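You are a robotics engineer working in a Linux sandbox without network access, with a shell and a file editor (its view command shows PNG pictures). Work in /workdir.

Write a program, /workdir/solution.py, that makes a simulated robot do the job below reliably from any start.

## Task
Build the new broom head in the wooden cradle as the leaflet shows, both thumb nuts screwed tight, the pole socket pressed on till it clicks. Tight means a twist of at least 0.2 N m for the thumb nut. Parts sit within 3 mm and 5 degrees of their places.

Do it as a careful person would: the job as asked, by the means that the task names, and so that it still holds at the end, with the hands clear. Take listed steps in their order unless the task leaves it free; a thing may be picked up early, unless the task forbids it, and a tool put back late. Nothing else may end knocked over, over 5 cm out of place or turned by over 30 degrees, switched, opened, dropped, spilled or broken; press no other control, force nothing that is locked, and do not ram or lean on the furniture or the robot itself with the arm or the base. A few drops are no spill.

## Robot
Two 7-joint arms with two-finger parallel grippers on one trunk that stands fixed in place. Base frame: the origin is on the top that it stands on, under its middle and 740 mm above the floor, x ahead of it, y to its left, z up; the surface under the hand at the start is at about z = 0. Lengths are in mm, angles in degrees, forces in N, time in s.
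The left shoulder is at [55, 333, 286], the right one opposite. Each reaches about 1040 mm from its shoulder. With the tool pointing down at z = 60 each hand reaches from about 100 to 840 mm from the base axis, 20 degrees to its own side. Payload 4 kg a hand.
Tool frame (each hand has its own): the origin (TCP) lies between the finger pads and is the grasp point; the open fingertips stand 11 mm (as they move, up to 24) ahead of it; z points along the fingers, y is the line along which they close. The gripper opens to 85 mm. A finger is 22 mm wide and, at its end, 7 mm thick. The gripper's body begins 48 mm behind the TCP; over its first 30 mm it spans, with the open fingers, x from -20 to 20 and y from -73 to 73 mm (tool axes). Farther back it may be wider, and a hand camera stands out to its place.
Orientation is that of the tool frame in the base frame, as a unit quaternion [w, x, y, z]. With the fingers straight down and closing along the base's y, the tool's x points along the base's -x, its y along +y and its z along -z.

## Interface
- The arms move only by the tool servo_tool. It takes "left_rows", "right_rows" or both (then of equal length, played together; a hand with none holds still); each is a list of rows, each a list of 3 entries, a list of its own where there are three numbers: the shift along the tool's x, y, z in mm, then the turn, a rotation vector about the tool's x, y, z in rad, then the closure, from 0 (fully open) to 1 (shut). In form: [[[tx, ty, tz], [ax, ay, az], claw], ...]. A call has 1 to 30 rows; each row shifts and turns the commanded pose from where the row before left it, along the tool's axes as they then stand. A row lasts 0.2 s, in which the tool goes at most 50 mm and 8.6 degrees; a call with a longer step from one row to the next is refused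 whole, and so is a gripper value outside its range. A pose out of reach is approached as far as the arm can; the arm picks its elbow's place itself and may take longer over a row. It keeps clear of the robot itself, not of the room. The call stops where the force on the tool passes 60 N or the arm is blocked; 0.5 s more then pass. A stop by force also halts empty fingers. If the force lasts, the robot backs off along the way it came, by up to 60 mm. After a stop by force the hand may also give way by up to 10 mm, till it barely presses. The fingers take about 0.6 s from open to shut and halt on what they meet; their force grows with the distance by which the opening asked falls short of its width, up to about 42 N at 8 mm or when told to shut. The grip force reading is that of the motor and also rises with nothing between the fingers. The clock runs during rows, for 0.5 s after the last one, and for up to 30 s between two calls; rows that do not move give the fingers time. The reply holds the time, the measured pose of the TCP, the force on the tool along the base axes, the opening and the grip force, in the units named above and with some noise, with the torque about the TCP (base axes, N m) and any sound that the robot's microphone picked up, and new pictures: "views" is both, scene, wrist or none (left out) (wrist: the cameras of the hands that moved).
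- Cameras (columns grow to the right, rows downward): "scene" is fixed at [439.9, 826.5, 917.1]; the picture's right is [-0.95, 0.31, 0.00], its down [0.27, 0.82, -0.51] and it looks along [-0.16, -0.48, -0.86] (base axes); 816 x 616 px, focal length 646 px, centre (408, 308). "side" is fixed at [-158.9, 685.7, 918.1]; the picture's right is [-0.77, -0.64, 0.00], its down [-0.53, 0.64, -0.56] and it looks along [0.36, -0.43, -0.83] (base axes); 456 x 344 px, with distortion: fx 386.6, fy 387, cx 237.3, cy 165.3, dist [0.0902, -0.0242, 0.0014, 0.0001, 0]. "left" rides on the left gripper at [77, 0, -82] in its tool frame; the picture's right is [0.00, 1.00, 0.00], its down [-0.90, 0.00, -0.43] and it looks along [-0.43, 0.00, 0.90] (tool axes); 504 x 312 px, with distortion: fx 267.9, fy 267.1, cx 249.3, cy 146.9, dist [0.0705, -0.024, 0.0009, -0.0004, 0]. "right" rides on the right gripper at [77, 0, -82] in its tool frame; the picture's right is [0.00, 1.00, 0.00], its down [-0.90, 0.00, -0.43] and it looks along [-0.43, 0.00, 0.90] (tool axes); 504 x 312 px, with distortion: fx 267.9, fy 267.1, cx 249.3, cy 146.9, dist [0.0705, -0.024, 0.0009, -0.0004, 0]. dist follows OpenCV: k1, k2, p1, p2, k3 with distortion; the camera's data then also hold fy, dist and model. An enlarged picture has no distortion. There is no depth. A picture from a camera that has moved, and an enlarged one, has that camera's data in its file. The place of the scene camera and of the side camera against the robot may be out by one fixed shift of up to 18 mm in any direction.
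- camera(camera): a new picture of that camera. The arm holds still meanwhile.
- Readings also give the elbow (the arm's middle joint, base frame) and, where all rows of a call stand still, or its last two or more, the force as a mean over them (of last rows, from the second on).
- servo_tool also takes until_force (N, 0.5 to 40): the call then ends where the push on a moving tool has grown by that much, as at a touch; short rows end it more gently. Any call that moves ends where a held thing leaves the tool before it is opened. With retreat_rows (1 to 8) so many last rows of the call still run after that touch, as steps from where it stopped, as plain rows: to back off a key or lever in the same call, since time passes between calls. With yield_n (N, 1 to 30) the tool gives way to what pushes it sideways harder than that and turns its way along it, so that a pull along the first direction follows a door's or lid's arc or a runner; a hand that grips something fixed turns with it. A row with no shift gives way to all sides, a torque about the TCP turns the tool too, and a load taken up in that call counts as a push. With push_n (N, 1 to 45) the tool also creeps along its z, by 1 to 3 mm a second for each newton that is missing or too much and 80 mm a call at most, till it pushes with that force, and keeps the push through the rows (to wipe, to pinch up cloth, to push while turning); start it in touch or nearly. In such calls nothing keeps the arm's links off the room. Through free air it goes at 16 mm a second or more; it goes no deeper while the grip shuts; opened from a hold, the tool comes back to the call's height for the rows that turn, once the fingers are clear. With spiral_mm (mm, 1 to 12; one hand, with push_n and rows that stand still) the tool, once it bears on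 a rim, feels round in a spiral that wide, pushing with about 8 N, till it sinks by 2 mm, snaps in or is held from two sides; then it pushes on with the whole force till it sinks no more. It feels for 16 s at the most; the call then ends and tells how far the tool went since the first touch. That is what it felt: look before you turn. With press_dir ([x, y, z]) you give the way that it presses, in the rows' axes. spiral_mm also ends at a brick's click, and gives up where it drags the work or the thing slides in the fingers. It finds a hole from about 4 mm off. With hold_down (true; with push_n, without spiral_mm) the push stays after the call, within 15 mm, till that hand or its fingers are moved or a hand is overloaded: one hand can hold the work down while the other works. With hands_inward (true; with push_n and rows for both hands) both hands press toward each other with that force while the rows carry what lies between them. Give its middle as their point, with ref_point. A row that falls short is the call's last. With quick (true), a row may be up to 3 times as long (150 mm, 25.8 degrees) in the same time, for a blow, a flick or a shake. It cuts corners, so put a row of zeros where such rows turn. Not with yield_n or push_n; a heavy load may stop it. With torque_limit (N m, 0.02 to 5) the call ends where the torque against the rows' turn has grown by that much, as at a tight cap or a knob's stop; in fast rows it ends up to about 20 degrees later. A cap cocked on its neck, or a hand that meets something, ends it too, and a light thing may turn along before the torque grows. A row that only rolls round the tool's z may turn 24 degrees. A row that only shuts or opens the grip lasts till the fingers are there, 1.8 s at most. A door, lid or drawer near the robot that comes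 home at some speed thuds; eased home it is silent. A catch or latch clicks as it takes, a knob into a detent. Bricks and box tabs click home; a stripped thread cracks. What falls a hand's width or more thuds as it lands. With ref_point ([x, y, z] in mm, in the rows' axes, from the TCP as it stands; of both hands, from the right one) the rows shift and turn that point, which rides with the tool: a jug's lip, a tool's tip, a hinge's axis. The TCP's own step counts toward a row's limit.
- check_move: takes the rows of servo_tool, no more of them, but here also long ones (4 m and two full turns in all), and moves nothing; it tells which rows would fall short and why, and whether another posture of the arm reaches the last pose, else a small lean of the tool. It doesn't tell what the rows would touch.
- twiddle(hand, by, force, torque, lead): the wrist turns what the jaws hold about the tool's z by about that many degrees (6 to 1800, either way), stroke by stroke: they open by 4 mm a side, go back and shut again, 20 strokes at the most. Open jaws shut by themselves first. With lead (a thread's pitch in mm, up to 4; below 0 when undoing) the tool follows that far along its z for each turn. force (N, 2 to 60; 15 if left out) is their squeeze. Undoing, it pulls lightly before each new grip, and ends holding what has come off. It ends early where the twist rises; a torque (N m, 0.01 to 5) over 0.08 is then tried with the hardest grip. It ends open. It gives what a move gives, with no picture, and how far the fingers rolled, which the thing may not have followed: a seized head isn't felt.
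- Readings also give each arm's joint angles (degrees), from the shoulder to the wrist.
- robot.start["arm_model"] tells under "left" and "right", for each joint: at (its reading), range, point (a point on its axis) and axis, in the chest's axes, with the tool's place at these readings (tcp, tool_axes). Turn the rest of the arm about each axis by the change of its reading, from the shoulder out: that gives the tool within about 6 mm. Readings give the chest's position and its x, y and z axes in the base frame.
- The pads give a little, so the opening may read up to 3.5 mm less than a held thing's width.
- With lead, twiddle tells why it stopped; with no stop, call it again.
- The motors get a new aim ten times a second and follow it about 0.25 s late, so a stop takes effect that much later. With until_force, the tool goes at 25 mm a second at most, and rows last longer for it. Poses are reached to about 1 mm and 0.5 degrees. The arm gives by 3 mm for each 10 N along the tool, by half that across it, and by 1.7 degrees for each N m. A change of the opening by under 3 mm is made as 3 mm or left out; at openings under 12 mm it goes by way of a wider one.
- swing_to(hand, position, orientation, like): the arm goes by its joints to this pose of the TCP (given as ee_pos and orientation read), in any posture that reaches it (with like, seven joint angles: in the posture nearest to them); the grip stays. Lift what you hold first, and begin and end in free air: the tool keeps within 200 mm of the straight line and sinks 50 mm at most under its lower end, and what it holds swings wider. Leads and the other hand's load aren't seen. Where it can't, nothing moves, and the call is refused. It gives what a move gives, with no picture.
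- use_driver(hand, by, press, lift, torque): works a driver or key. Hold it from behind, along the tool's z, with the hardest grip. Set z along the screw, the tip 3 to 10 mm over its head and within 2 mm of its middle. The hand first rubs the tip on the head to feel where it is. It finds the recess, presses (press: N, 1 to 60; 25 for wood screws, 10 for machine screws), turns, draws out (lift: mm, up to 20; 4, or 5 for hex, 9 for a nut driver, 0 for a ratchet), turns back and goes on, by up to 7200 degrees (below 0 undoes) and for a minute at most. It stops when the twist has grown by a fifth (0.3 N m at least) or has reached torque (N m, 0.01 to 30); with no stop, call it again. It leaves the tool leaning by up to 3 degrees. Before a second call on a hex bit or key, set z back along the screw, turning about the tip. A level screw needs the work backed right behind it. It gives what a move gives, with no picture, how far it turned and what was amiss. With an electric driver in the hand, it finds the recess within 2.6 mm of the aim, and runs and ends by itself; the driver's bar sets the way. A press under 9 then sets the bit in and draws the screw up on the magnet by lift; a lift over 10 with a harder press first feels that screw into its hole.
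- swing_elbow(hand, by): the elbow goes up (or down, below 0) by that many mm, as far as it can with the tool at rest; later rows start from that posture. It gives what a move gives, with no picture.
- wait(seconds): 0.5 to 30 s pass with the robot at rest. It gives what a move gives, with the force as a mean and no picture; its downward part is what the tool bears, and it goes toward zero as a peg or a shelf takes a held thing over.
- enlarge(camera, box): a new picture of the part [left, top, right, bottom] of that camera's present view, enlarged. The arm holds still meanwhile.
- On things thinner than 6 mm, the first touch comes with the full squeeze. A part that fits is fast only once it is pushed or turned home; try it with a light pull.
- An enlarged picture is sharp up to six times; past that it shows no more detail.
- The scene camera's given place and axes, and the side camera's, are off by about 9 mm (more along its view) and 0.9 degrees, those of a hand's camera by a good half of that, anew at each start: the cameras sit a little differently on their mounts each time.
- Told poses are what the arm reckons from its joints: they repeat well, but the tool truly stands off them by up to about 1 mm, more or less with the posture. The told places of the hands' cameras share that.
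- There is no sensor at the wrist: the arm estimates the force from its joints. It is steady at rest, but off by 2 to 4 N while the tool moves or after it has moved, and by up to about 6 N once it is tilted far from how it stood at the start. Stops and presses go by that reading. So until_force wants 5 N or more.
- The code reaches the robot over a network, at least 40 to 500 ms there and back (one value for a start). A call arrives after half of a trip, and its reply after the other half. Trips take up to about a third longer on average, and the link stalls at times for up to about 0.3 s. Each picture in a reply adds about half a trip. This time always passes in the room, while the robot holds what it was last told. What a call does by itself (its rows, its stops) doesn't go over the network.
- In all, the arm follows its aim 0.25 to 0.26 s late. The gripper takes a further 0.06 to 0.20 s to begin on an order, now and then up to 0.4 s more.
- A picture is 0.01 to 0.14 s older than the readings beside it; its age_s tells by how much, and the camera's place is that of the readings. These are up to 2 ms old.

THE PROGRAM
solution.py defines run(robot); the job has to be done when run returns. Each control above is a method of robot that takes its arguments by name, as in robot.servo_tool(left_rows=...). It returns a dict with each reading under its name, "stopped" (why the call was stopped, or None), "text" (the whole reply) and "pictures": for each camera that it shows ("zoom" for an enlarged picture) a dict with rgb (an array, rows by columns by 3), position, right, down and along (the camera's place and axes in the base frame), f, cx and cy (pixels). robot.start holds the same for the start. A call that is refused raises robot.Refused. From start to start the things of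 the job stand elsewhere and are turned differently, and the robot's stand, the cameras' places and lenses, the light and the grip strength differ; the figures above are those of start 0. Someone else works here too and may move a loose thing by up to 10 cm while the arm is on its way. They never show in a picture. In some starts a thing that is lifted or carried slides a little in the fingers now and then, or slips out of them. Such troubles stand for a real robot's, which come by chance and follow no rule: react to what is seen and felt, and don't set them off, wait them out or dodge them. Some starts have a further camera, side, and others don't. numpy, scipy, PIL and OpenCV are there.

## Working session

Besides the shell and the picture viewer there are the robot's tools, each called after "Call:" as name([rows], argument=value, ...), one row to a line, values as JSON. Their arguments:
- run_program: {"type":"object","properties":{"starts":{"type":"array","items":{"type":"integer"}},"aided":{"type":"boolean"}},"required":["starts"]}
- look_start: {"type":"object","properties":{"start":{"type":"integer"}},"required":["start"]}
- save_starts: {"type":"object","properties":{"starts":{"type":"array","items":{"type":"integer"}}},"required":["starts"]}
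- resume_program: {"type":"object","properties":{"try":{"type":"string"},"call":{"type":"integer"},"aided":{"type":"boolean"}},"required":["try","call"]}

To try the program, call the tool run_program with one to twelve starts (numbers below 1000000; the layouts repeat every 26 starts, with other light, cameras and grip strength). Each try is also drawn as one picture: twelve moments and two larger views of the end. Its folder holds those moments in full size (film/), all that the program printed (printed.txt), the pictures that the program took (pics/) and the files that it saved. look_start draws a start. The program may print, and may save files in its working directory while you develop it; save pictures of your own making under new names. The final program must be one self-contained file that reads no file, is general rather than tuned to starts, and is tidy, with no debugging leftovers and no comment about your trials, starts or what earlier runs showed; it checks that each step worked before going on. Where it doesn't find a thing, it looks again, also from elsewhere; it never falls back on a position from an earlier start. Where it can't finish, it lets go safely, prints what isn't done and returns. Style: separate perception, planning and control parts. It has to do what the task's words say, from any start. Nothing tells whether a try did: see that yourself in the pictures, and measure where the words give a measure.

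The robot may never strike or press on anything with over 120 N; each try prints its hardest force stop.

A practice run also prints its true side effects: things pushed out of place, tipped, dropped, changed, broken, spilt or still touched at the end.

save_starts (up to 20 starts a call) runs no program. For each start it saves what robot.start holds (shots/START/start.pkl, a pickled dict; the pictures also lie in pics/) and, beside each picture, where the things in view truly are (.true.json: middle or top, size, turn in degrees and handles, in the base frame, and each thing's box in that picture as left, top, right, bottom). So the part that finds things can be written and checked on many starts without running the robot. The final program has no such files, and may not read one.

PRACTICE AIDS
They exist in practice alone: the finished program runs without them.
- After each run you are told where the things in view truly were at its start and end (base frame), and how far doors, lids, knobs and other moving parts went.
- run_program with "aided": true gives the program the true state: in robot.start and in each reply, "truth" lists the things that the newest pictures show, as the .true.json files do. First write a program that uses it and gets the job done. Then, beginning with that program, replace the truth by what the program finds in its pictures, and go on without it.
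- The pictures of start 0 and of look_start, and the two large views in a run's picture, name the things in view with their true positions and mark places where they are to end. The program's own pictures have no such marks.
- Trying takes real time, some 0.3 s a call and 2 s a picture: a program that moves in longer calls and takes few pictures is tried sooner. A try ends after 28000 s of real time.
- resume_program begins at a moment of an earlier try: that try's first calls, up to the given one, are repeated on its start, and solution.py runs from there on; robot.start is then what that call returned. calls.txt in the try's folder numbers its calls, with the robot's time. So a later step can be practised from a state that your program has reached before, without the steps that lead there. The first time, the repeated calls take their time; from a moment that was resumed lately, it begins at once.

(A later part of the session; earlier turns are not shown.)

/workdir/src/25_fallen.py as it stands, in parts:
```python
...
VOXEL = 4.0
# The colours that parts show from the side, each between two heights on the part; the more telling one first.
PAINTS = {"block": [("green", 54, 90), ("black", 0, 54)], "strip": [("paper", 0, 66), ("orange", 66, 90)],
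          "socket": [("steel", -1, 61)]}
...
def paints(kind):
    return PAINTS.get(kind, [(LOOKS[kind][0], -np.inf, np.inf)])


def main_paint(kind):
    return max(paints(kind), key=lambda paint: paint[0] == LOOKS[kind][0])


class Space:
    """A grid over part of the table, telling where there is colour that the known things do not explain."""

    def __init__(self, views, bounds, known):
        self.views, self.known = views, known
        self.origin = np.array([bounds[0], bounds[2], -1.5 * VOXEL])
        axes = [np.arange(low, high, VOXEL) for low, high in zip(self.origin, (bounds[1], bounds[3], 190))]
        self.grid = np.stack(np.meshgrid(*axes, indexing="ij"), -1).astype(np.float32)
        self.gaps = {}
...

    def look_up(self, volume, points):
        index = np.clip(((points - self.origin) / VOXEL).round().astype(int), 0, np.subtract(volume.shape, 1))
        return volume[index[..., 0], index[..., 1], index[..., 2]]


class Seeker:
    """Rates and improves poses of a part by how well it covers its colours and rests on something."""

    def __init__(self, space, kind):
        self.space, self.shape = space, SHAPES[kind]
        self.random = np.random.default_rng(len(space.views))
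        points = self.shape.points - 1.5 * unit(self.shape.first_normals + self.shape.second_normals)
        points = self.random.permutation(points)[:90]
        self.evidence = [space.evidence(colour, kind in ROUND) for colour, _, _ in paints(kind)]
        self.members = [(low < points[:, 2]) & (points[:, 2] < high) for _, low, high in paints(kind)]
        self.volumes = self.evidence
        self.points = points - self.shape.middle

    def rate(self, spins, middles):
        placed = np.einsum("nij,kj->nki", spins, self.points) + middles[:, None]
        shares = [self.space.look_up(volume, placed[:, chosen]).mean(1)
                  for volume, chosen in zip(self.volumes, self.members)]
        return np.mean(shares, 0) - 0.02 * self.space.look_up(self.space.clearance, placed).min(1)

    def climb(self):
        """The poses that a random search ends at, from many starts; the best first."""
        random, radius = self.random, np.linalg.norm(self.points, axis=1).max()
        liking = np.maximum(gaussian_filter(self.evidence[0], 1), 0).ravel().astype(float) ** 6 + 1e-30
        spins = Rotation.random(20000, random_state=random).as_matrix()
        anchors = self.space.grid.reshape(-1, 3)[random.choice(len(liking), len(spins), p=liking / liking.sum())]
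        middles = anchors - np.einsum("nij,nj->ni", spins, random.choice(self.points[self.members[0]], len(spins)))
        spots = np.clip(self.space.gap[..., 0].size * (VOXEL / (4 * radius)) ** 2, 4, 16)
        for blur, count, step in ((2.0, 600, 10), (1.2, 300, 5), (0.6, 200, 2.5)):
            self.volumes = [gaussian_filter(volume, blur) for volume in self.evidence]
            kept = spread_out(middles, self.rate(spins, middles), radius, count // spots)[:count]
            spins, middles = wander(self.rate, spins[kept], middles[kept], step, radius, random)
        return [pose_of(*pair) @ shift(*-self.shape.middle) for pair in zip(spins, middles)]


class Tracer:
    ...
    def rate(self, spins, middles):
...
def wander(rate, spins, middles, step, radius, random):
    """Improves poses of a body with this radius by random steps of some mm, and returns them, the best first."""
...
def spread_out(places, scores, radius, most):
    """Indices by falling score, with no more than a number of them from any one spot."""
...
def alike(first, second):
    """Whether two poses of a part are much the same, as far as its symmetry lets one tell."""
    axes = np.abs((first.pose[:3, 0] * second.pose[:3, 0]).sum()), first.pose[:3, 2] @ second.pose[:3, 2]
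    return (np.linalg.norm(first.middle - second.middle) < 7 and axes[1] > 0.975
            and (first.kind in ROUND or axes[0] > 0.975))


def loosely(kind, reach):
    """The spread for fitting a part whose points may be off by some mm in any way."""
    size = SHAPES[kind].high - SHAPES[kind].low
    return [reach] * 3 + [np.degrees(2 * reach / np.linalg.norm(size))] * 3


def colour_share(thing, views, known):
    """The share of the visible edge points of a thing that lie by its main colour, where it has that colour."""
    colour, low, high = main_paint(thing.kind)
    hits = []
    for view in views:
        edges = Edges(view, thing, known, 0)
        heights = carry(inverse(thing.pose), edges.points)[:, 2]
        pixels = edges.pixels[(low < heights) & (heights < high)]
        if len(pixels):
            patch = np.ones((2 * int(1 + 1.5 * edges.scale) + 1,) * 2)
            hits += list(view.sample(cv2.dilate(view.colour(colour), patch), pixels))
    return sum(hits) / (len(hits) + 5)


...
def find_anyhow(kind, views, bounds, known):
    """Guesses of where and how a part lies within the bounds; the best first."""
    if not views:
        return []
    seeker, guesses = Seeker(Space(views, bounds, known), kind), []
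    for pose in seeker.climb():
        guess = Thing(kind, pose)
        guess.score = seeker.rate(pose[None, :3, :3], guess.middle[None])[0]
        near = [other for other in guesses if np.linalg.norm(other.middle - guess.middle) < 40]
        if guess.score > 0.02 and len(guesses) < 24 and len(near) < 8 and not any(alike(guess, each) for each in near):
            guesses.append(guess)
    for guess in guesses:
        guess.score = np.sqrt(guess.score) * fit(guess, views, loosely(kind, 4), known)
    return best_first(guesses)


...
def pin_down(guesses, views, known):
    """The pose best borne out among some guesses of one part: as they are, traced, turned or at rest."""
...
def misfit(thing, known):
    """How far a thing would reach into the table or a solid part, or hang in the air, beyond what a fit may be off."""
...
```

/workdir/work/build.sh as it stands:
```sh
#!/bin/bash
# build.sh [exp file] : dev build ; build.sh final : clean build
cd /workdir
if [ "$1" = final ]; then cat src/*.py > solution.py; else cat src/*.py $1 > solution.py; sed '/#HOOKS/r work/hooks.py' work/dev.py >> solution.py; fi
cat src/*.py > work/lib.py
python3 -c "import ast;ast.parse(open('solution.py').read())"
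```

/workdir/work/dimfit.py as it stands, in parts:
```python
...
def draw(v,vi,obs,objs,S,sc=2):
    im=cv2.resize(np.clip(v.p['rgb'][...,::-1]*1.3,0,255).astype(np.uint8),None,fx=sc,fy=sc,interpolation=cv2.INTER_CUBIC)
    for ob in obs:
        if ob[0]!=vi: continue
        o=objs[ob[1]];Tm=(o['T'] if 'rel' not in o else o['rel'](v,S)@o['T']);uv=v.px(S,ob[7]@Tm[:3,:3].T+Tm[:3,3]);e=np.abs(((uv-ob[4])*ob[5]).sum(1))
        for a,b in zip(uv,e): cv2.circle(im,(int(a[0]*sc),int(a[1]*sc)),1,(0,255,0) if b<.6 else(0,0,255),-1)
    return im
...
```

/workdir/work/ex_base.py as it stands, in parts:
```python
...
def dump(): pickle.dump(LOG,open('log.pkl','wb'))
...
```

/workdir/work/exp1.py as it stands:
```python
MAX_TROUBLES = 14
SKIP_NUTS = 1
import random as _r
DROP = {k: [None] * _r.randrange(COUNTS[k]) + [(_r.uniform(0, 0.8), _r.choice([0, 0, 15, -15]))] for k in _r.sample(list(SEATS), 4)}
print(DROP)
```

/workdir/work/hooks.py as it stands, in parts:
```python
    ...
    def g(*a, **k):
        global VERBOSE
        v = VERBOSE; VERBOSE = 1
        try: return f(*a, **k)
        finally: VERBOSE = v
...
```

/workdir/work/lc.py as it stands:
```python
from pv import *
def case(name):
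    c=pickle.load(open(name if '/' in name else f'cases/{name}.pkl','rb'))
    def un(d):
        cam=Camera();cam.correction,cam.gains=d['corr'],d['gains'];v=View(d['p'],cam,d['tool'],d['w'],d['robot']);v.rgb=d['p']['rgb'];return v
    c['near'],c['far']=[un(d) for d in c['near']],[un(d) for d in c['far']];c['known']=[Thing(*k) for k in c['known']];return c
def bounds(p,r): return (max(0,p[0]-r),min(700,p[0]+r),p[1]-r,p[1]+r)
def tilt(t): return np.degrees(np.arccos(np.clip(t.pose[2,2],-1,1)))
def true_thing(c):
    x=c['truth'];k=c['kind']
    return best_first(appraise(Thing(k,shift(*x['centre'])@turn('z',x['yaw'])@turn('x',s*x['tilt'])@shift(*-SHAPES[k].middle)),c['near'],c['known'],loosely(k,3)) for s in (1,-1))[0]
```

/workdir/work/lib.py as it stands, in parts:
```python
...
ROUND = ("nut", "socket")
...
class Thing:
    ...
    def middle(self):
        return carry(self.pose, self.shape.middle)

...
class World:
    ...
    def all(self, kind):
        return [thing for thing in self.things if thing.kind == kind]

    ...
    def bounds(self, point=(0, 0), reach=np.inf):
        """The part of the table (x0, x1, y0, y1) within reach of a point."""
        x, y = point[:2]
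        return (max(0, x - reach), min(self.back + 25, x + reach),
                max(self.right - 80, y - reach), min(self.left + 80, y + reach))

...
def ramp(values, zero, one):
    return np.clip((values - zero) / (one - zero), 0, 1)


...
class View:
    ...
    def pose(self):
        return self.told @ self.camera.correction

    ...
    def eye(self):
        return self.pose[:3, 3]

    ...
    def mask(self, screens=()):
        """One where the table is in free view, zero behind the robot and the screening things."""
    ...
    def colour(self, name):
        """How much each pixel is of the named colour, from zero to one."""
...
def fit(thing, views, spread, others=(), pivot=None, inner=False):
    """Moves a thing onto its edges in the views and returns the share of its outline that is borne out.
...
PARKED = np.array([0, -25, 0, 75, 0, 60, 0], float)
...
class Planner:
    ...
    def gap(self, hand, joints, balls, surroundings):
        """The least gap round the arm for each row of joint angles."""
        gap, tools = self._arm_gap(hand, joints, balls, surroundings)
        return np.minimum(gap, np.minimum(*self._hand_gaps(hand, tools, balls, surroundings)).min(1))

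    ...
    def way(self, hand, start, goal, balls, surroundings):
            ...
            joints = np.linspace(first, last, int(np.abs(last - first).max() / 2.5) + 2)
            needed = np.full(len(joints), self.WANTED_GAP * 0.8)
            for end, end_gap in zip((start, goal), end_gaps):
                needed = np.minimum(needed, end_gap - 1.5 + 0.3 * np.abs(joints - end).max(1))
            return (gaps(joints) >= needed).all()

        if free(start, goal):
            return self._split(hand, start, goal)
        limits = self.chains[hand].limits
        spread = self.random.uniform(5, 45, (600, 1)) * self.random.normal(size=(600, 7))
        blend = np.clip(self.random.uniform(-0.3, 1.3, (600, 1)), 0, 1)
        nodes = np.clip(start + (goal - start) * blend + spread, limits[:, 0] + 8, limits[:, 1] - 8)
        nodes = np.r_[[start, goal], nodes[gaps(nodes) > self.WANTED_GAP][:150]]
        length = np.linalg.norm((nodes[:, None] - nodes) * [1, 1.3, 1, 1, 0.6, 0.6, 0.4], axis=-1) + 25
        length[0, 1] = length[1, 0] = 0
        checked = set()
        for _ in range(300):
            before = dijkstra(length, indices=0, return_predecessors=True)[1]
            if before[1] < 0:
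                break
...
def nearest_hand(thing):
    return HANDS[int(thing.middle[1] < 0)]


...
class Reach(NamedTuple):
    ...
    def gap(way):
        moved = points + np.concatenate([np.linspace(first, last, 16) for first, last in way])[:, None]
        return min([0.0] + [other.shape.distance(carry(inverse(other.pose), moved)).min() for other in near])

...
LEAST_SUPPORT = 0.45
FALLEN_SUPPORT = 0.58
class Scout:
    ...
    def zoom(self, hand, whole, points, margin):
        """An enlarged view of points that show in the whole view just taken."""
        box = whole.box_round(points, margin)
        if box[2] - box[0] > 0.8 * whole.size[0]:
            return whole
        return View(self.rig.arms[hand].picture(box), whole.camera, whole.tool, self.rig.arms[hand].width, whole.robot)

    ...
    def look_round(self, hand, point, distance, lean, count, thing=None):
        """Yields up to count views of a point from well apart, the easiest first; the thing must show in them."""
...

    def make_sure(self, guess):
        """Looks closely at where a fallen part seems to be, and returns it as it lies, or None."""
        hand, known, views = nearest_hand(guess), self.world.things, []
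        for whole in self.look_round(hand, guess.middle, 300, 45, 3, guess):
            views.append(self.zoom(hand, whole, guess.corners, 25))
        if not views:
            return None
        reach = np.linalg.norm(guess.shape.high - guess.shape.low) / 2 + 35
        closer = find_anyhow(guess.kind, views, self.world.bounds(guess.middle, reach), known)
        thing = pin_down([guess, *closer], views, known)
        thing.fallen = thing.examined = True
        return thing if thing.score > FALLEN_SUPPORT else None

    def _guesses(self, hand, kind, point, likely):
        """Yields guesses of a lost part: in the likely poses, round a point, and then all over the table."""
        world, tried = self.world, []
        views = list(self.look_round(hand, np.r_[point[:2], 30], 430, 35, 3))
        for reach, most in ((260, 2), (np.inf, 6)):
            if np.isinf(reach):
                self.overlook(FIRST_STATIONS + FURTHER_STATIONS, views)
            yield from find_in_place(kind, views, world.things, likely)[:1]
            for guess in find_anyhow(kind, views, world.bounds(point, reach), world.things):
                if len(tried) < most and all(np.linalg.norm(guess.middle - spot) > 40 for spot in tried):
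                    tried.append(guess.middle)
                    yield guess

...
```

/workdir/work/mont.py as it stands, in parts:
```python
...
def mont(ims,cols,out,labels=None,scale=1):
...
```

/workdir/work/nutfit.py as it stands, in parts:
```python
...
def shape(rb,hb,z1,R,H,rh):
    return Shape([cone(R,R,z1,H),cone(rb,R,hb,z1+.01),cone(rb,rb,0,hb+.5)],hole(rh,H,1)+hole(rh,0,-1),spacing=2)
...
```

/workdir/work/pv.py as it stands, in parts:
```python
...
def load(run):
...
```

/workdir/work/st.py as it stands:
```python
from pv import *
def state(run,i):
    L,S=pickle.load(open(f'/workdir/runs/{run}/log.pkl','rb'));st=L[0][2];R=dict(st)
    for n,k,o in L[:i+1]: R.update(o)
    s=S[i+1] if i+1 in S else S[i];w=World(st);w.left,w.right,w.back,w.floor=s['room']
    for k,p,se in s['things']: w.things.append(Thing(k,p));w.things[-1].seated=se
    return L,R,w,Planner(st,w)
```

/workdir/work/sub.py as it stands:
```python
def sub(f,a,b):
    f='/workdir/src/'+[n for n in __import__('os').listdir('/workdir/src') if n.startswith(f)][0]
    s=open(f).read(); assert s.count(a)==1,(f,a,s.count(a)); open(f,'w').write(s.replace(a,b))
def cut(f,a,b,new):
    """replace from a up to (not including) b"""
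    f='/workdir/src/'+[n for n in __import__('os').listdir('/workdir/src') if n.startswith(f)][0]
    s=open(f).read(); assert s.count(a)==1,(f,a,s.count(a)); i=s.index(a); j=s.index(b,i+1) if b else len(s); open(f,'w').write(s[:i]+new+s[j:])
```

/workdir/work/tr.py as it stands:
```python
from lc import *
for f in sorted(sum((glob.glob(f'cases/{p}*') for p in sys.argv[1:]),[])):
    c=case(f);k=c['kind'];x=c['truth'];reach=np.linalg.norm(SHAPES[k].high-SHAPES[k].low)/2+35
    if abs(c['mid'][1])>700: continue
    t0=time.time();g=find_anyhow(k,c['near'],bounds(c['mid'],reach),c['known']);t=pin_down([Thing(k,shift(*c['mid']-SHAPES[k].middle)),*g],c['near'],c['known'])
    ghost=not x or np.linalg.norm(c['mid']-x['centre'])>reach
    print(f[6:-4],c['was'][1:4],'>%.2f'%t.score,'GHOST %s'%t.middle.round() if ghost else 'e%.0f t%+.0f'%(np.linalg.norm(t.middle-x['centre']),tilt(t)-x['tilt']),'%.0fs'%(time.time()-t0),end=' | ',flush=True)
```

```bash
cd /workdir/work; awk -F'[][]' '$2>=118 && $2<=225' ../runs/036_start288/notes.txt | cut -c1-200; echo; awk -F'[][]' '$2>=365 && $2<=500' ../runs/036_start292/notes.txt | cut -c1-200; cat a.txt | cut -c1000-
```

```text
[119] inspect strip l True sup 0.77 mid [353.  682.   49.9] moved [-0.4  0.8 -0.   0.   0.   0. ] TRUE-EST [-1.   0.   0.1]
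[121] inspect strip l True sup 0.84 mid [353.1 682.3  49.9] moved [ 0.3 -0.1  0.   0.   0.   0. ] TRUE-EST [-1.1 -0.3  0.1]
[127] pick left cost 0.9 tilt 0 w 9.1 t 335
[129]    338s/358 servo l [390.2, 562.2, 207.5] w 84.8 j7 -56.4 F[2.0, -1.3, -0.1] M[0.18, 0.36, -0.04]   heard: thud
[130] DROPPED at [390.2 562.1 207.5]
[130] bring TROUBLE the part slipped out of the fingers
[130] let_go 1
[137] examine frame l True sup 0.83 mid [300.2 309.6  99.1] moved [ 0.8 -0.1  0.6  0.1  0.2  0.2] TRUE-EST [-0.2  0.4 -0.1] tilt 0/0
[152] make_sure [354.8 231.5 104.3] -> None
[156] make_sure [721.9 521.2  91.6] -> None
[185] make_sure [828.5 421.9  47. ] -> None
[189] make_sure [ 239.4 -435.4   89.6] -> None
[192] make_sure [ 227.4 -485.3   78.9] -> None
[192] make_sure [ 188.6 -576.8   41.1] -> None
[192] find_fallen strip False
[192] recover 
[192] bring TROUBLE no strip was found that a hand can take
[192] let_go 1
[200] examine frame l True sup 0.84 mid [300.  309.7  98.8] moved [1.  0.3 0.4 0.5 0.2 0.2] TRUE-EST [0.  0.3 0.2] tilt 0/0
[206] take_stock missing [] cr0.41 le0.26 ca0.21 co0.39 st0.00 bl0.36 bl0.35 bl0.33 bl0.29 bl0.00 nu0.63 fr0.84 st0.21 so0.46 nu0.66
[206] recover 
[206] plan 
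[209] inspect strip l True sup 0.77 mid [390.9 553.   49.8] moved [ 0.7  1.  -0.   0.   0.   0.6] TRUE-EST [ 0.1 -0.  -5.8]
[211] inspect strip l True sup 0.77 mid [391.2 552.1  49.8] moved [-0.9 -0.2  0.   0.  -0.  -0.1] TRUE-EST [-0.2  0.9 -5.8]
[217] pick left cost 0.2 tilt 0 w 8.8 t 544
[220] line_up frame l None sup 0.75 mid [300.  309.4  98.4] moved [0.7 0.1 0.  0.  0.  0.1] TRUE-EST [0.  0.6 0.6] tilt 0/0
[224] touch_down err [-0.1  0.1  6.8] F [0.2, -0.1, 0.5]
[225] feel_round [-1.3  0.1 -1.1]

[367] inspect nut r True sup 0.69 mid [ 571.5 -384.6    8. ] moved [ 0.  -0.1  0.   0.  -0.  -0. ] TRUE-EST [-0.5 -0.4 -0. ]
[373] pick right cost 1.2 tilt 15 w 26.9 t 737
[375]    740s/626 servo r [536.6, -338.2, 120.6] w 85.2 j7 -113.3 F[-0.8, 0.8, -0.5] M[-0.12, -0.05, -0.23]   heard: thud
[376] DROPPED at [ 536.6 -338.2  120.6]
[376] bring TROUBLE the part slipped out of the fingers
[376] let_go 1
[382] examine cover r True sup 0.71 mid [300.2 -90.6 109.3] moved [ 0.4 -0.4  0.7  0.3 -0.1  0. ] TRUE-EST [ 0.8 -0.4 -0.3]
[389] make_sure [ 753.6 -224.2   14.4] -> None
[389] make_sure [ 755.1 -152.8   13.7] -> None
[415] make_sure [ 198.7 -802.    11.8] -> None
[421] make_sure [ 453.4 -802.    10.4] -> None
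[424] make_sure [ 326.8 -807.2   12. ] -> None
[427] make_sure [ 495.2 -801.9   14.9] -> None
[427] find_fallen nut False
[427] recover 
[427] bring TROUBLE no nut was found that a hand can take
[427] let_go 1
[435] examine cover r True sup 0.68 mid [300.4 -90.6 109.2] moved [ 0.4 -0.8  0.6 -0.1 -0.2  0.1] TRUE-EST [ 0.6 -0.4 -0.2]
[441] take_stock missing [] cr0.44 le0.22 ca0.23 st0.00 bl0.00 so0.46 fr0.64 st0.77 bl0.73 bl0.74 bl0.70 bl0.72 co0.68 nu0.76 nu0.26
[441] recover 
[441] plan 
[444] inspect nut r True sup 0.60 mid [ 361.5 -232.     8. ] moved [-2.2  3.1  0.   0.  -0.   0. ] TRUE-EST [1.5 0.  6. ]
[447] inspect nut r True sup 0.66 mid [ 360.1 -231.6    8. ] moved [-1.4  0.4  0.  -0.   0.   0. ] TRUE-EST [ 2.9 -0.4  6. ]
[453] pick right cost 3.6 tilt 15 w 28.1 t 907
[456] line_up frame r None sup 0.83 mid [300.2 -90.3  98.4] moved [ 0.1  1.6  0.  -0.   0.  -0.6] TRUE-EST [-0.2  0.3  0.6] tilt 0/0
[459] touch_down err [ 0.2 -0.3  5.6] F [0.1, 0.6, -0.1]
[460] feel_round [ 4.5 -2.2 -5.8]
[461] touch_down err [ 0.1  0.  -0.2] F [0.2, 1.7, -0.6]
[470] examine nut r False sup 0.25 mid [ 304.  -194.6  125.3] moved [0. 0. 0. 0. 0. 0.] TRUE-EST [  13.   -63.4 -117.3]
[470] bring TROUBLE the nut is not where it was let go
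[470] let_go 1
[476] examine cover r True sup 0.72 mid [300.6 -88.9 109.4] moved [ 2.1 -0.8  0.8  0.3  0.1  0.5] TRUE-EST [ 0.4 -0.1 -0.4]
[491] make_sure [ 315.5 -260.    15.3] -> 0.82 [ 316.6 -257.9    9. ] TRUE-EST [ 0.4 -0.1 -1. ] tilt 0/0
[491] find_fallen nut True
[491] recover 
[491] plan seat right 3.0 w26.8 1s
[494] inspect nut r True sup 0.80 mid [ 316.4 -258.4    9. ] moved [-0.5 -0.3  0.  -0.   0.  -0. ] TRUE-EST [ 0.6  0.4 -1. ] tilt 0/0
[497] inspect nut r True sup 0.76 mid [ 316.9 -258.5    9. ] moved [ 0.3 -0.4  0.   0.  -0.  -0. ] TRUE-EST [ 0.1  0.5 -1. ] tilt 0/0
```

```bash
cd /workdir/work; cat > far.py <<'E'
"""save far-stage cases: far.py RUN kind first a b x y z"""
from st import *
run,kind=sys.argv[1:3];a,b,c,d=map(int,sys.argv[3:7]);pt=list(map(float,sys.argv[7:9]));tr=list(map(float,sys.argv[9:12]))
L,views,_=load(run);_,S=pickle.load(open(f'/workdir/runs/{run}/log.pkl','rb'))
def pack(v):
    n,k,o=L[v.i];return dict(p=list(o['pictures'].values())[0],tool=v.tool,w=v.w,robot=v.robot,corr=v.camera.correction,gains=v.camera.gains)
first=[v for v in views if a<=v.i<=b and not v.zoom and 410<np.linalg.norm(v.eye-[*pt,30])<450]
over=[v for v in views if c<=v.i<=d and not v.zoom and v.eye[2]>470]
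print(len(first),len(over))
pickle.dump(dict(kind=kind,mid=np.array(tr),point=pt,near=[pack(v) for v in first],far=[pack(v) for v in over],known=[(t.kind,t.pose) for t in first[0].things],room=S[a]['room']),open(f'fars/{kind}_{run[-3:]}.pkl','wb'))
E
mkdir -p fars; python3 far.py 036_start288 strip 138 150 157 185 390 562 391 553 44;python3 far.py 036_start292 nut 383 389 390 415 537 -338 363 -232 14; python3 far.py 036_start286 socket 490 496 509 540 477 -79 492 -71 30; python3 far.py 036_start296 block 402 412 431 465 416 286 420 296 6
cat > tf2.py <<'E'
from lc import *
for f in sorted(glob.glob('fars/*')):
    c=case(f);k=c['kind'];l,r,b,_=c['room'];x,y=c['point']
    for sel,reach in ((c['near'],260),(c['near']+c['far'],1e5)):
        t0=time.time();g=find_anyhow(k,sel,(max(0,x-reach),min(b+25,x+reach),max(r-80,y-reach),min(l+80,y+reach)),c['known']);spots=[]
        for t in g:
            if all(np.linalg.norm(t.middle-s.middle)>40 for s in spots): spots.append(t)
        print(f,len(sel),' '.join('%s%.2f'%('*' if np.linalg.norm(t.middle-c['mid'])<40 else '',t.score) for t in spots[:8]),'%.0fs'%(time.time()-t0))
E
python3 tf2.py; cat a.txt | cut -c900-
```

```text
4 12
3 12
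3 9
3 11
fars/block_296.pkl 3 *0.26 0.11 0.06 4s
fars/block_296.pkl 14 *0.18 0.05 23s
fars/nut_292.pkl 3 0.18 0.14 0.13 0.12 3s
fars/nut_292.pkl 15 *0.49 0.29 0.24 0.21 0.21 0.20 16s
fars/socket_286.pkl 3 *0.44 0.07 0.07 4s
fars/socket_286.pkl 12 *0.42 0.16 0.16 0.12 0.12 0.12 0.07 16s
fars/strip_288.pkl 4 0.10 0.08 0.07 0.05 0.04 0.03 5s
fars/strip_288.pkl 16 0.04 0.03 0.03 0.02 0.02 0.01 0.01 30s
598 .87 >0.87 e1 t+0 14s | 
```

```bash
cd /workdir/work; pgrep -af tr.py; free -m | head -2; cat > q5.py <<'E'
from lc import *
c=case('fars/strip_288.pkl');ims=[]
for v in c['near'][:3]:
    ims+=[draw(v,[]),(np.dstack([v.colour('paper'),v.mask()*.3,v.colour('orange')])*255).astype(np.uint8)]
c=case('fars/nut_292.pkl')
for v in c['near'][:3]: ims+=[draw(v,[])]
mont(ims,3,'m.png',['']*len(ims),0.9)
E
python3 q5.py
```

```text
               total        used        free      shared  buff/cache   available
Mem:            3984         331        3171          13         713        3653
```

View /workdir/work/m.png

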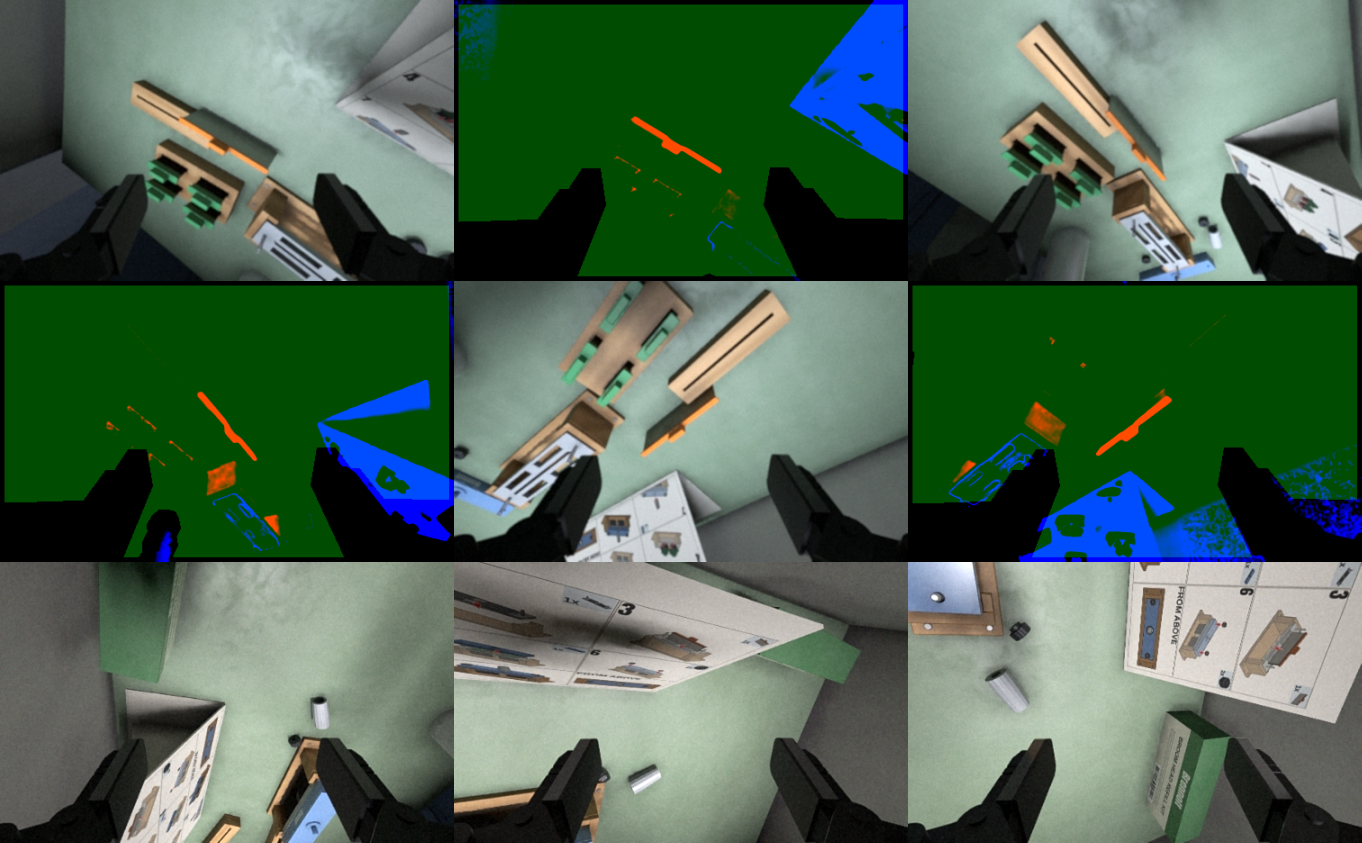

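```bash
cd /workdir/work; python3 - <<'E'
from sub import *
cut('25','''    def climb(self):
        """The poses that a random search ends at, from many starts; the best first."""''','''        spots = np.clip(''','''    def starts(self, evidence, members):
        """Turns and middles of random poses that put a point of one colour where there is such colour."""
        liking = np.maximum(gaussian_filter(evidence, 1), 0).ravel().astype(float) ** 6 + 1e-30
        spins = Rotation.random(20000, random_state=self.random).as_matrix()
        anchors = self.random.choice(self.space.grid.reshape(-1, 3), len(spins), p=liking / liking.sum())
        return spins, anchors - np.einsum("nij,nj->ni", spins, self.random.choice(self.points[members], len(spins)))

    def climb(self):
        """The poses that a random search ends at, from many starts; the best first."""
        radius = np.linalg.norm(self.points, axis=1).max()
        spins, middles = map(np.concatenate, zip(*map(self.starts, self.evidence, self.members)))
''')
sub('25','middles[kept], step, radius, random)','middles[kept], step, radius, self.random)')
sub('25',"each between two heights on the part; the more telling one first.","each between two heights on the part; the main one first.")
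sub('25','''[("paper", 0, 66), ("orange", 66, 90)]''','''[("orange", 66, 90), ("paper", 0, 66)]''')
cut('25','def main_paint','class Space','')
sub('25','main_paint(thing.kind)','paints(thing.kind)[0]')
cut('50','    def make_sure','    def _guesses','''    def look_closely(self, guess):
        """The part as it seems to lie in close views of a guess."""
        hand, known, views = nearest_hand(guess), self.world.things, []
        for whole in self.look_round(hand, guess.middle, 300, 45, 3, guess):
            views.append(self.zoom(hand, whole, guess.corners, 25))
        if not views:
            return Thing(guess.kind, guess.pose)
        reach = np.linalg.norm(guess.shape.high - guess.shape.low) / 2 + 35
        closer = find_anyhow(guess.kind, views, self.world.bounds(guess.middle, reach), known)
        return pin_down([Thing(guess.kind, guess.pose), *closer], views, known)

    def make_sure(self, guess):
        """The fallen part as it lies, where a close look is sure of it or two such looks agree; else None."""
        thing, agreed = self.look_closely(guess), False
        if LEAST_SUPPORT < thing.score <= FALLEN_SUPPORT and thing.kind not in ROUND and thing.pose[2, 2] < 0.9:
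            first, thing = thing, self.look_closely(thing)
            agreed = thing.score > LEAST_SUPPORT and alike(first, thing)
        thing.fallen = thing.examined = True
        return thing if agreed or thing.score > FALLEN_SUPPORT else None

''')
sub('30','''        limits = self.chains[hand].limits
''','''        limits = self.chains[hand].limits + (8, -8)
        limits[1, 0] = min(start[1], goal[1], PARKED[1])
''')
sub('30','limits[:, 0] + 8, limits[:, 1] - 8)','*limits.T)')
E
cd /workdir; work/build.sh work/exp1.py; cd work; (python3 tr.py strip > a.txt 2>&1 &); python3 tf2.py; python3 tr.py block_2[67] cover frame; echo; cat a.txt
```

```text
fars/block_296.pkl 3 *0.26 0.13 0.12 7s
fars/block_296.pkl 14 0.18 *0.17 0.16 0.16 0.15 0.12 33s
fars/nut_292.pkl 3 0.18 0.14 0.13 0.12 4s
fars/nut_292.pkl 15 *0.49 0.29 0.24 0.21 0.21 0.20 21s
fars/socket_286.pkl 3 *0.44 0.07 0.07 4s
fars/socket_286.pkl 12 *0.42 0.16 0.16 0.12 0.12 0.12 0.07 20s
fars/strip_288.pkl 4 *0.31 0.18 *0.18 0.07 8s
fars/strip_288.pkl 16 *0.28 *0.19 *0.18 0.03 0.02 37s
block_275_262 .75 >0.75 e1 t-1 16s | block_276_288 .74 >0.74 e1 t+0 16s | block_278_461 .72 >0.72 e1 t+0 18s | cover_276_467 .85 >0.85 e1 t-0 18s | cover_278_633 .87 >0.87 e1 t+0 16s | cover_278_732 .79 >0.82 e1 t+0 15s | cover_279_360 .88 >0.88 e0 t+0 15s | cover_289_396 .82 >0.82 e1 t+0 16s | cover_289_454 .87 >0.87 e1 t+0 17s | frame_275_68 .85 >0.85 e1 t+0 44s | frame_275_98 .89 >0.90 e1 t+0 53s | frame_277_103 .72 >0.72 e1 t-0 47s | frame_277_133 .72 >0.72 e1 t+0 52s | frame_277_161 .74 >0.74 e1 t-0 36s | frame_277_188 .74 >0.74 e1 t-0 23s | frame_277_217 .71 >0.71 e1 t-0 24s | 
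Still running in the background as job /tmp/bash_jobs.1000/81b9a9012c62 (pid 3789).
```

```bash
tail -n 2 /tmp/bash_jobs.1000/81b9a9012c62/stdout | cut -c1-2000 | sed 's/.*frame_277_217//'; cd /workdir/work; python3 - <<'E'
from sub import *
sub('25','''        spots = np.clip(self.space.gap[..., 0].size * (VOXEL / (4 * radius)) ** 2, 4, 16)
''','')
sub('25','''        radius = np.linalg.norm(self.points, axis=1).max()
        spins, middles = map(''','''        spins, middles = map(''')
sub('25','''            kept = spread_out(middles, self.rate(spins, middles), radius, count // spots)[:count]
            spins, middles = wander(self.rate, spins[kept], middles[kept], step, radius, self.random)''','''            kept = spread_out(middles, self.rate(spins, middles), self.radius, count // self.spots)[:count]
            spins, middles = wander(self.rate, spins[kept], middles[kept], step, self.radius, self.random)''')
sub('25','''        self.points = points - self.shape.middle

''','''        self.points = points - self.shape.middle
        self.radius = np.linalg.norm(self.points, axis=1).max()
        self.spots = np.clip(space.gap[..., 0].size * (VOXEL / (4 * self.radius)) ** 2, 4, 16)  # places to follow up

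''')
sub('25','''        if guess.score > 0.02 and len(guesses) < 24 and len(near) < 8 and not any(alike(guess, each) for each in near):
            guesses.append(guess)
    for guess in guesses:
        guess.score = np.sqrt(guess.score) * fit(guess, views, loosely(kind, 4), known)
''','''        if guess.score > 0.02 and len(near) < 32 / seeker.spots and not any(alike(guess, each) for each in near):
            guesses.append(guess)
    del guesses[24:]
    for guess in guesses:
        guess.score = np.sqrt(guess.score) * fit(guess, views, loosely(kind, 4), known)
        guess.score *= ramp(colour_share(guess, views, known), -0.1, 0.3)
''')
E
cd /workdir; work/build.sh work/exp1.py; cd work; python3 tf2.py
cat > tf3.py <<'E'
from lc import *
for f in sorted(sum((glob.glob(f'cases/{p}*') for p in sys.argv[1:]),[])):
    c=case(f)
    if len(c['far'])>1 and c['truth'] and np.linalg.norm(c['mid']-c['truth']['centre'])<100 and abs(c['mid'][1])<700:
        p=np.array(c['truth']['centre']);g=find_anyhow(c['kind'],c['far'],bounds(p,260),c['known']);spots=[]
        for t in g:
            if all(np.linalg.norm(t.middle-s.middle)>40 for s in spots): spots.append(t)
        print(f[6:-4],' '.join('%s%.2f'%('*' if np.linalg.norm(t.middle-p)<50 else '',t.score) for t in spots[:3]),end=' | ',flush=True)
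E
(python3 tf3.py nut block cover > b.txt 2>&1 &); python3 tf3.py strip frame; cat b.txt
```

```text
 .71 >0.71 e1 t-0 24s | frame_277_72 .72 >0.70 e1 t+0 22s | frame_279_71 .77 >0.77 e1 t+1 23s | frame_288_71 .64 >0.63 e2 t-2 26s | frame_289_103 .74 >0.74 e1 t-0 25s | frame_289_132 .76 >0.76 e1 t-0 24s | frame_289_157 .72 >0.68 e1 t+2 15s | frame_289_72 .79 >0.79 e1 t-0 24s | frame_292_68 .90 >0.90 e1 t+0 24s | 
strip_276_110 one >0.78 e1 t-1 13s | strip_276_120 one >0.84 e0 t-1 13s | strip_276_129 one >0.80 e1 t-1 13s | strip_276_167 one >0.77 e0 t-1 13s | strip_276_176 one >0.79 e0 t-1 14s | strip_276_186 .65 >0.84 e0 t-1 13s | strip_277_295 .81 >0.80 e1 t-0 11s | strip_277_323 one >0.82 e1 t-0 14s | strip_277_333 .83 >0.85 e1 t-0 16s | strip_277_362 .79 >0.80 e0 t-0 15s | strip_278_102 .59 >0.76 e1 t-0 16s | strip_278_134 one >0.75 e1 t-1 17s | strip_278_144 one >0.71 e1 t-1 17s | strip_278_180 one >0.75 e1 t-0 17s | strip_278_189 one >0.80 e1 t-1 16s | strip_278_199 one >0.76 e1 t-1 15s | strip_278_208 one >0.82 e1 t+0 14s | strip_278_265 one >0.73 e1 t-1 16s | strip_278_274 .62 >0.77 e1 t-1 15s | strip_278_306 one >0.74 e1 t-1 16s | strip_278_316 one >0.79 e1 t-1 20s | strip_278_352 one >0.76 e1 t-0 16s | strip_278_361 .79 >0.71 e2 t-0 15s | strip_279_136 .81 >0.80 e1 t-1 19s | strip_288_152 one >0.22 GHOST [323. 366.  94.] 14s | strip_288_156 one >0.00 GHOST [693. 463.  88.] 6s | strip_288_189 one >0.03 GHOST [ 218. -399.    3.] 9s | strip_288_192 one >0.03 GHOST [ 186. -414.    4.] 8s | strip_292_130 .79 >0.79 e1 t-0 26s | strip_296_103 .61 >0.61 e3 t-0 17s | strip_296_132 one >0.57 e1 t-1 17s | strip_296_142 .62 >0.62 e1 t-4 18s | strip_296_169 .63 >0.60 e4 t-0 12s | strip_296_198 .62 >0.62 e2 t-1 19s | 
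fars/block_296.pkl 3 *0.26 0.11 0.03 0.03 5s
fars/block_296.pkl 14 *0.17 0.05 0.05 0.04 0.04 0.04 0.04 0.04 27s
fars/nut_292.pkl 3 0.18 0.14 0.12 0.12 0.11 0.11 0.10 0.09 3s
fars/nut_292.pkl 15 *0.49 0.24 0.24 0.22 0.21 0.21 0.17 0.17 17s
fars/socket_286.pkl 3 *0.44 0.12 0.10 0.09 0.09 0.09 0.09 0.07 4s
fars/socket_286.pkl 12 *0.42 0.17 0.15 0.14 0.12 0.12 0.12 0.12 17s
fars/strip_288.pkl 4 *0.31 0.18 *0.18 0.02 7s
fars/strip_288.pkl 16 *0.28 *0.19 0.01 0.01 0.01 0.00 31s
frame_275_68 *0.34 *0.26 0.23 | frame_275_98 *0.30 0.18 0.17 | frame_277_103 *0.32 *0.24 0.21 | frame_277_133 *0.48 *0.32 *0.31 | frame_277_161 *0.48 *0.32 *0.30 | frame_277_188 *0.49 *0.26 *0.26 | frame_277_217 *0.48 *0.34 0.25 | frame_277_72 *0.45 *0.26 0.22 | frame_279_71 *0.32 *0.26 0.24 | frame_288_71 *0.46 *0.31 *0.25 | frame_289_103 *0.48 *0.23 0.23 | frame_289_132 *0.51 *0.27 0.21 | frame_289_157 *0.48 *0.32 0.29 | frame_289_72 *0.52 *0.28 0.18 | frame_292_68 *0.40 0.17 0.16 | strip_276_110 0.28 0.26 *0.17 | strip_277_295 *0.37 0.14 0.11 | strip_277_323 *0.37 *0.15 0.14 | strip_277_362 0.11 0.09 0.09 | strip_278_102 0.27 0.26 *0.15 | strip_278_134 *0.20 0.10 0.09 | strip_278_265 *0.12 *0.09 *0.08 | strip_278_306 *0.19 0.09 0.07 | strip_279_136 0.22 0.14 0.11 | strip_292_130 *0.34 0.17 0.11 | strip_296_103 *0.27 *0.21 0.19 | strip_296_132 *0.18 *0.18 0.13 | strip_296_169 *0.34 0.13 *0.13 | strip_296_198 *0.17 0.12 0.12 | block_275_262 *0.46 0.09 0.09 | block_276_288 *0.28 0.13 0.12 | block_278_461 *0.30 0.06 0.04 | block_296_361 *0.26 0.07 0.06 | block_296_419 *0.25 0.11 0.03 | block_296_534 *0.35 0.09 0.08 | block_296_636 *0.26 0.15 0.09 | block_296_672 *0.22 0.08 0.06 | block_296_708 *0.24 0.11 0.05 | cover_276_467 *0.39 0.25 0.14 | cover_278_633 *0.32 *0.31 0.16 | cover_278_732 *0.27 *0.23 0.19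 | cover_279_360 *0.34 0.24 *0.23 | cover_289_396 *0.28 0.22 *0.21 | cover_289_454 0.24 *0.23 0.19 | nut_275_436 *0.43 0.15 0.08 | nut_275_473 *0.28 0.07 | nut_276_572 *0.31 0.16 0.08 | nut_277_636 *0.44 0.07 0.04 | nut_288_479 *0.42 0.11 0.07 | nut_289_598 0.26 *0.25 0.18 | nut_292_491 *0.43 0.29 0.07 | nut_296_851 *0.26 0.13 0.05 | nut_296_889 *0.37 0.08 0.05 | 
```

```bash
cd /workdir/work; sed -i "s/'%s%.2f'%('\*' if np.linalg.norm(t.middle-p)<50 else '',t.score)/'%.0f:%.2f'%(np.linalg.norm(t.middle-p),t.score)/" tf3.py; python3 tf3.py strip_276_110 strip_278_102 strip_277_362 strip_279_136 strip_278_265; echo; cp lib.py /tmp/lib_new.py; cat src_v6/*.py > lib.py; python3 tf3.py strip_276_110 strip_278_102 strip_277_362 strip_279_136 strip_278_265; cp /tmp/lib_new.py lib.py
```

```text
strip_276_110 365:0.28 324:0.26 25:0.17 | strip_277_362 59:0.11 80:0.09 93:0.09 | strip_278_102 342:0.27 380:0.26 21:0.15 | strip_278_265 21:0.12 43:0.09 45:0.08 | strip_279_136 53:0.22 79:0.14 73:0.11 | 
strip_276_110 27:0.16 79:0.10 97:0.09 | strip_277_362 93:0.13 76:0.12 73:0.11 | strip_278_102 22:0.18 49:0.17 38:0.13 | strip_278_265 6:0.22 143:0.12 72:0.12 | strip_279_136 34:0.23 78:0.13 66:0.13 | 
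```

```bash
cd /workdir/work; cat > q6.py <<'E'
from lc import *
for n in ('strip_276_110','strip_278_102'):
    c=case(n);p=np.array(c['truth']['centre']);g=find_anyhow(c['kind'],c['far'],bounds(p,260),c['known'])
    print(n,p,[(t.kind,t.middle.round().tolist()) for t in c['known'] if t.kind in('cradle','strip holder','block holder')])
    for t in g[:14]: print('  ',t.middle.round(),'%.2f tilt %.0f misfit %.0f col %.2f'%(t.score,tilt(t),misfit(t,c['known']),colour_share(t,c['far'],c['known'])))
E
python3 q6.py
```

```text
strip_276_110 [335. 428.  27.] [('cradle', [200.0, 210.0, 41.0]), ('strip holder', [310.0, 463.0, 15.0]), ('block holder', [107.0, 547.0, 18.0])]
   [221.  83.  67.] 0.28 tilt 64 misfit 12 col 0.31
   [223. 128.  77.] 0.26 tilt 69 misfit 12 col 0.46
   [217. 102.  78.] 0.25 tilt 80 misfit 5 col 0.50
   [222.  68.  70.] 0.25 tilt 62 misfit 12 col 0.38
   [218. 112.  76.] 0.25 tilt 75 misfit 11 col 0.44
   [221. 141.  77.] 0.24 tilt 71 misfit 11 col 0.41
   [221. 110.  69.] 0.24 tilt 59 misfit 13 col 0.44
   [224.  86.  66.] 0.21 tilt 84 misfit 13 col 0.65
   [227.  76.  67.] 0.20 tilt 86 misfit 10 col 0.54
   [224. 119.  70.] 0.20 tilt 64 misfit 12 col 0.65
   [242.  83.  54.] 0.20 tilt 18 misfit 10 col 0.54
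   [221. 120. 100.] 0.20 tilt 130 misfit 3 col 0.35
   [217.  93.  73.] 0.19 tilt 82 misfit 7 col 0.63
   [320. 429.  46.] 0.17 tilt 40 misfit 0 col 0.32
strip_278_102 [489. 154.  24.] [('cradle', [300.0, -90.0, 41.0]), ('strip holder', [492.0, 231.0, 15.0]), ('block holder', [304.0, 231.0, 18.0])]
   [ 322. -141.   73.] 0.27 tilt 46 misfit 12 col 0.34
   [ 317. -150.   91.] 0.26 tilt 89 misfit 0 col 0.37
   [ 320. -180.   86.] 0.26 tilt 100 misfit 0 col 0.36
   [ 315. -198.   79.] 0.24 tilt 103 misfit 0 col 0.33
   [ 324. -163.   92.] 0.23 tilt 99 misfit 1 col 0.33
   [ 325. -113.   77.] 0.23 tilt 54 misfit 8 col 0.49
   [ 320. -125.   93.] 0.22 tilt 88 misfit 3 col 0.41
   [ 324. -125.   84.] 0.22 tilt 63 misfit 13 col 0.35
   [ 319. -165.   71.] 0.21 tilt 54 misfit 12 col 0.28
   [ 321. -187.   68.] 0.21 tilt 53 misfit 12 col 0.27
   [ 325. -197.   66.] 0.21 tilt 58 misfit 12 col 0.29
   [ 317. -209.   74.] 0.20 tilt 76 misfit 10 col 0.27
   [ 314. -193.   72.] 0.20 tilt 78 misfit 9 col 0.30
   [ 323. -135.   83.] 0.20 tilt 62 misfit 13 col 0.27
```

```bash
cd /workdir/work; python3 - <<'E'
from sub import *
cut('25','    def look_up(self','class Seeker','''    def look_up(self, volume, points, beyond):
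        """The values of a volume at the points, and a given value at those beyond the grid."""
        wanted = ((points - self.origin) / VOXEL).round().astype(int)
        index = np.clip(wanted, 0, np.subtract(volume.shape, 1))
        return np.where((index == wanted)[..., :2].all(-1), volume[index[..., 0], index[..., 1], index[..., 2]], beyond)


''')
sub('25','self.space.look_up(volume, placed[:, chosen])','self.space.look_up(volume, placed[:, chosen], 0)')
sub('25','self.space.look_up(self.space.clearance, placed)','self.space.look_up(self.space.clearance, placed, 100)')
E
cd /workdir; work/build.sh work/exp1.py; cd work; (python3 tf3.py nut block cover socket > b.txt 2>&1; python3 tf2.py >> b.txt )&  python3 tf3.py strip frame; wait; cat b.txt
```

```text
frame_275_68 2:0.51 41:0.30 99:0.24 | frame_275_98 21:0.20 133:0.17 87:0.17 | frame_277_103 7:0.26 56:0.21 66:0.20 | frame_277_133 1:0.49 48:0.33 44:0.31 | frame_277_161 1:0.48 42:0.32 47:0.29 | frame_277_188 1:0.49 42:0.29 50:0.28 | frame_277_217 1:0.48 44:0.33 44:0.32 | frame_277_72 1:0.45 41:0.26 66:0.22 | frame_279_71 27:0.33 23:0.26 68:0.23 | frame_288_71 1:0.46 44:0.31 49:0.25 | frame_289_103 3:0.48 43:0.23 56:0.23 | frame_289_132 3:0.51 42:0.27 68:0.21 | frame_289_157 2:0.49 42:0.32 51:0.30 | frame_289_72 1:0.52 42:0.28 135:0.17 | frame_292_68 18:0.41 126:0.17 95:0.17 | strip_276_110 8:0.22 94:0.07 104:0.05 | strip_277_295 2:0.37 58:0.14 59:0.11 | strip_277_323 2:0.37 49:0.15 86:0.14 | strip_277_362 59:0.11 80:0.09 93:0.09 | strip_278_102 9:0.21 48:0.14 54:0.10 | strip_278_134 21:0.20 111:0.10 67:0.09 | strip_278_265 19:0.13 76:0.11 100:0.07 | strip_278_306 8:0.19 102:0.11 65:0.08 | strip_279_136 53:0.22 79:0.14 73:0.11 | strip_292_130 2:0.34 58:0.17 73:0.11 | strip_296_103 9:0.27 37:0.21 64:0.19 | strip_296_132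 17:0.18 49:0.18 61:0.13 | strip_296_169 3:0.34 74:0.13 47:0.13 | strip_296_198 20:0.17 61:0.12 86:0.12 | block_275_262 9:0.29 59:0.13 169:0.10 | block_276_288 22:0.28 270:0.12 55:0.12 | block_278_461 11:0.30 59:0.06 54:0.04 | block_296_361 16:0.26 101:0.07 56:0.06 | block_296_419 17:0.25 188:0.10 42:0.09 | block_296_534 14:0.27 135:0.08 172:0.07 | block_296_636 14:0.26 162:0.08 118:0.07 | block_296_672 14:0.22 57:0.08 251:0.06 | block_296_708 23:0.25 229:0.07 52:0.06 | cover_276_467 17:0.38 54:0.25 109:0.18 | cover_278_633 24:0.35 21:0.28 63:0.14 | cover_278_732 27:0.27 46:0.23 90:0.19 | cover_279_360 49:0.34 75:0.24 34:0.23 | cover_289_396 24:0.28 71:0.22 50:0.22 | cover_289_454 15:0.35 49:0.22 61:0.15 | nut_275_436 4:0.46 295:0.07 332:0.05 | nut_275_473 4:0.28 269:0.03 | nut_276_572 6:0.35 216:0.19 245:0.09 | nut_277_636 6:0.44 179:0.11 200:0.02 | nut_288_479 5:0.48 125:0.12 228:0.08 | nut_289_598 1:0.26 187:0.25 259:0.09 | nut_292_491 13:0.41 61:0.30 67:0.11 | nut_296_851 5:0.26 212:0.10 168:0.06 | nut_296_889 5:0.37 303:0.08 296:0.04 | socket_275_551 2:0.44 242:0.12 222:0.07 | socket_275_586 1:0.44 244:0.08 250:0.06 | socket_275_624 4:0.38 223:0.15 251:0.10 | socket_277_709 2:0.40 248:0.11 213:0.09 | socket_279_488 4:0.45 313:0.11 191:0.10 | socket_288_552 4:0.39 206:0.10 109:0.09 | socket_288_593 4:0.43 262:0.12 215:0.09 | socket_289_687 1:0.42 251:0.07 313:0.07 | socket_292_579 6:0.45 262:0.07 223:0.07 | socket_296_967 2:0.37 213:0.11 221:0.08 | fars/block_296.pkl 3 *0.26 0.11 0.03 0.03 7s
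fars/block_296.pkl 14 *0.17 0.08 0.06 0.05 0.05 0.04 0.04 0.03 29s
fars/nut_292.pkl 3 *0.35 0.20 0.15 0.15 0.14 0.14 0.13 0.11 4s
fars/nut_292.pkl 15 *0.47 0.21 0.19 0.19 0.17 0.17 0.14 0.13 18s
fars/socket_286.pkl 3 *0.44 0.14 0.14 0.09 0.09 0.08 0.08 0.07 4s
fars/socket_286.pkl 12 *0.42 0.17 0.17 0.14 0.14 0.12 0.12 0.12 16s
fars/strip_288.pkl 4 *0.26 0.20 *0.17 7s
fars/strip_288.pkl 16 *0.25 *0.19 0.15 0.02 0.01 0.01 31s
```

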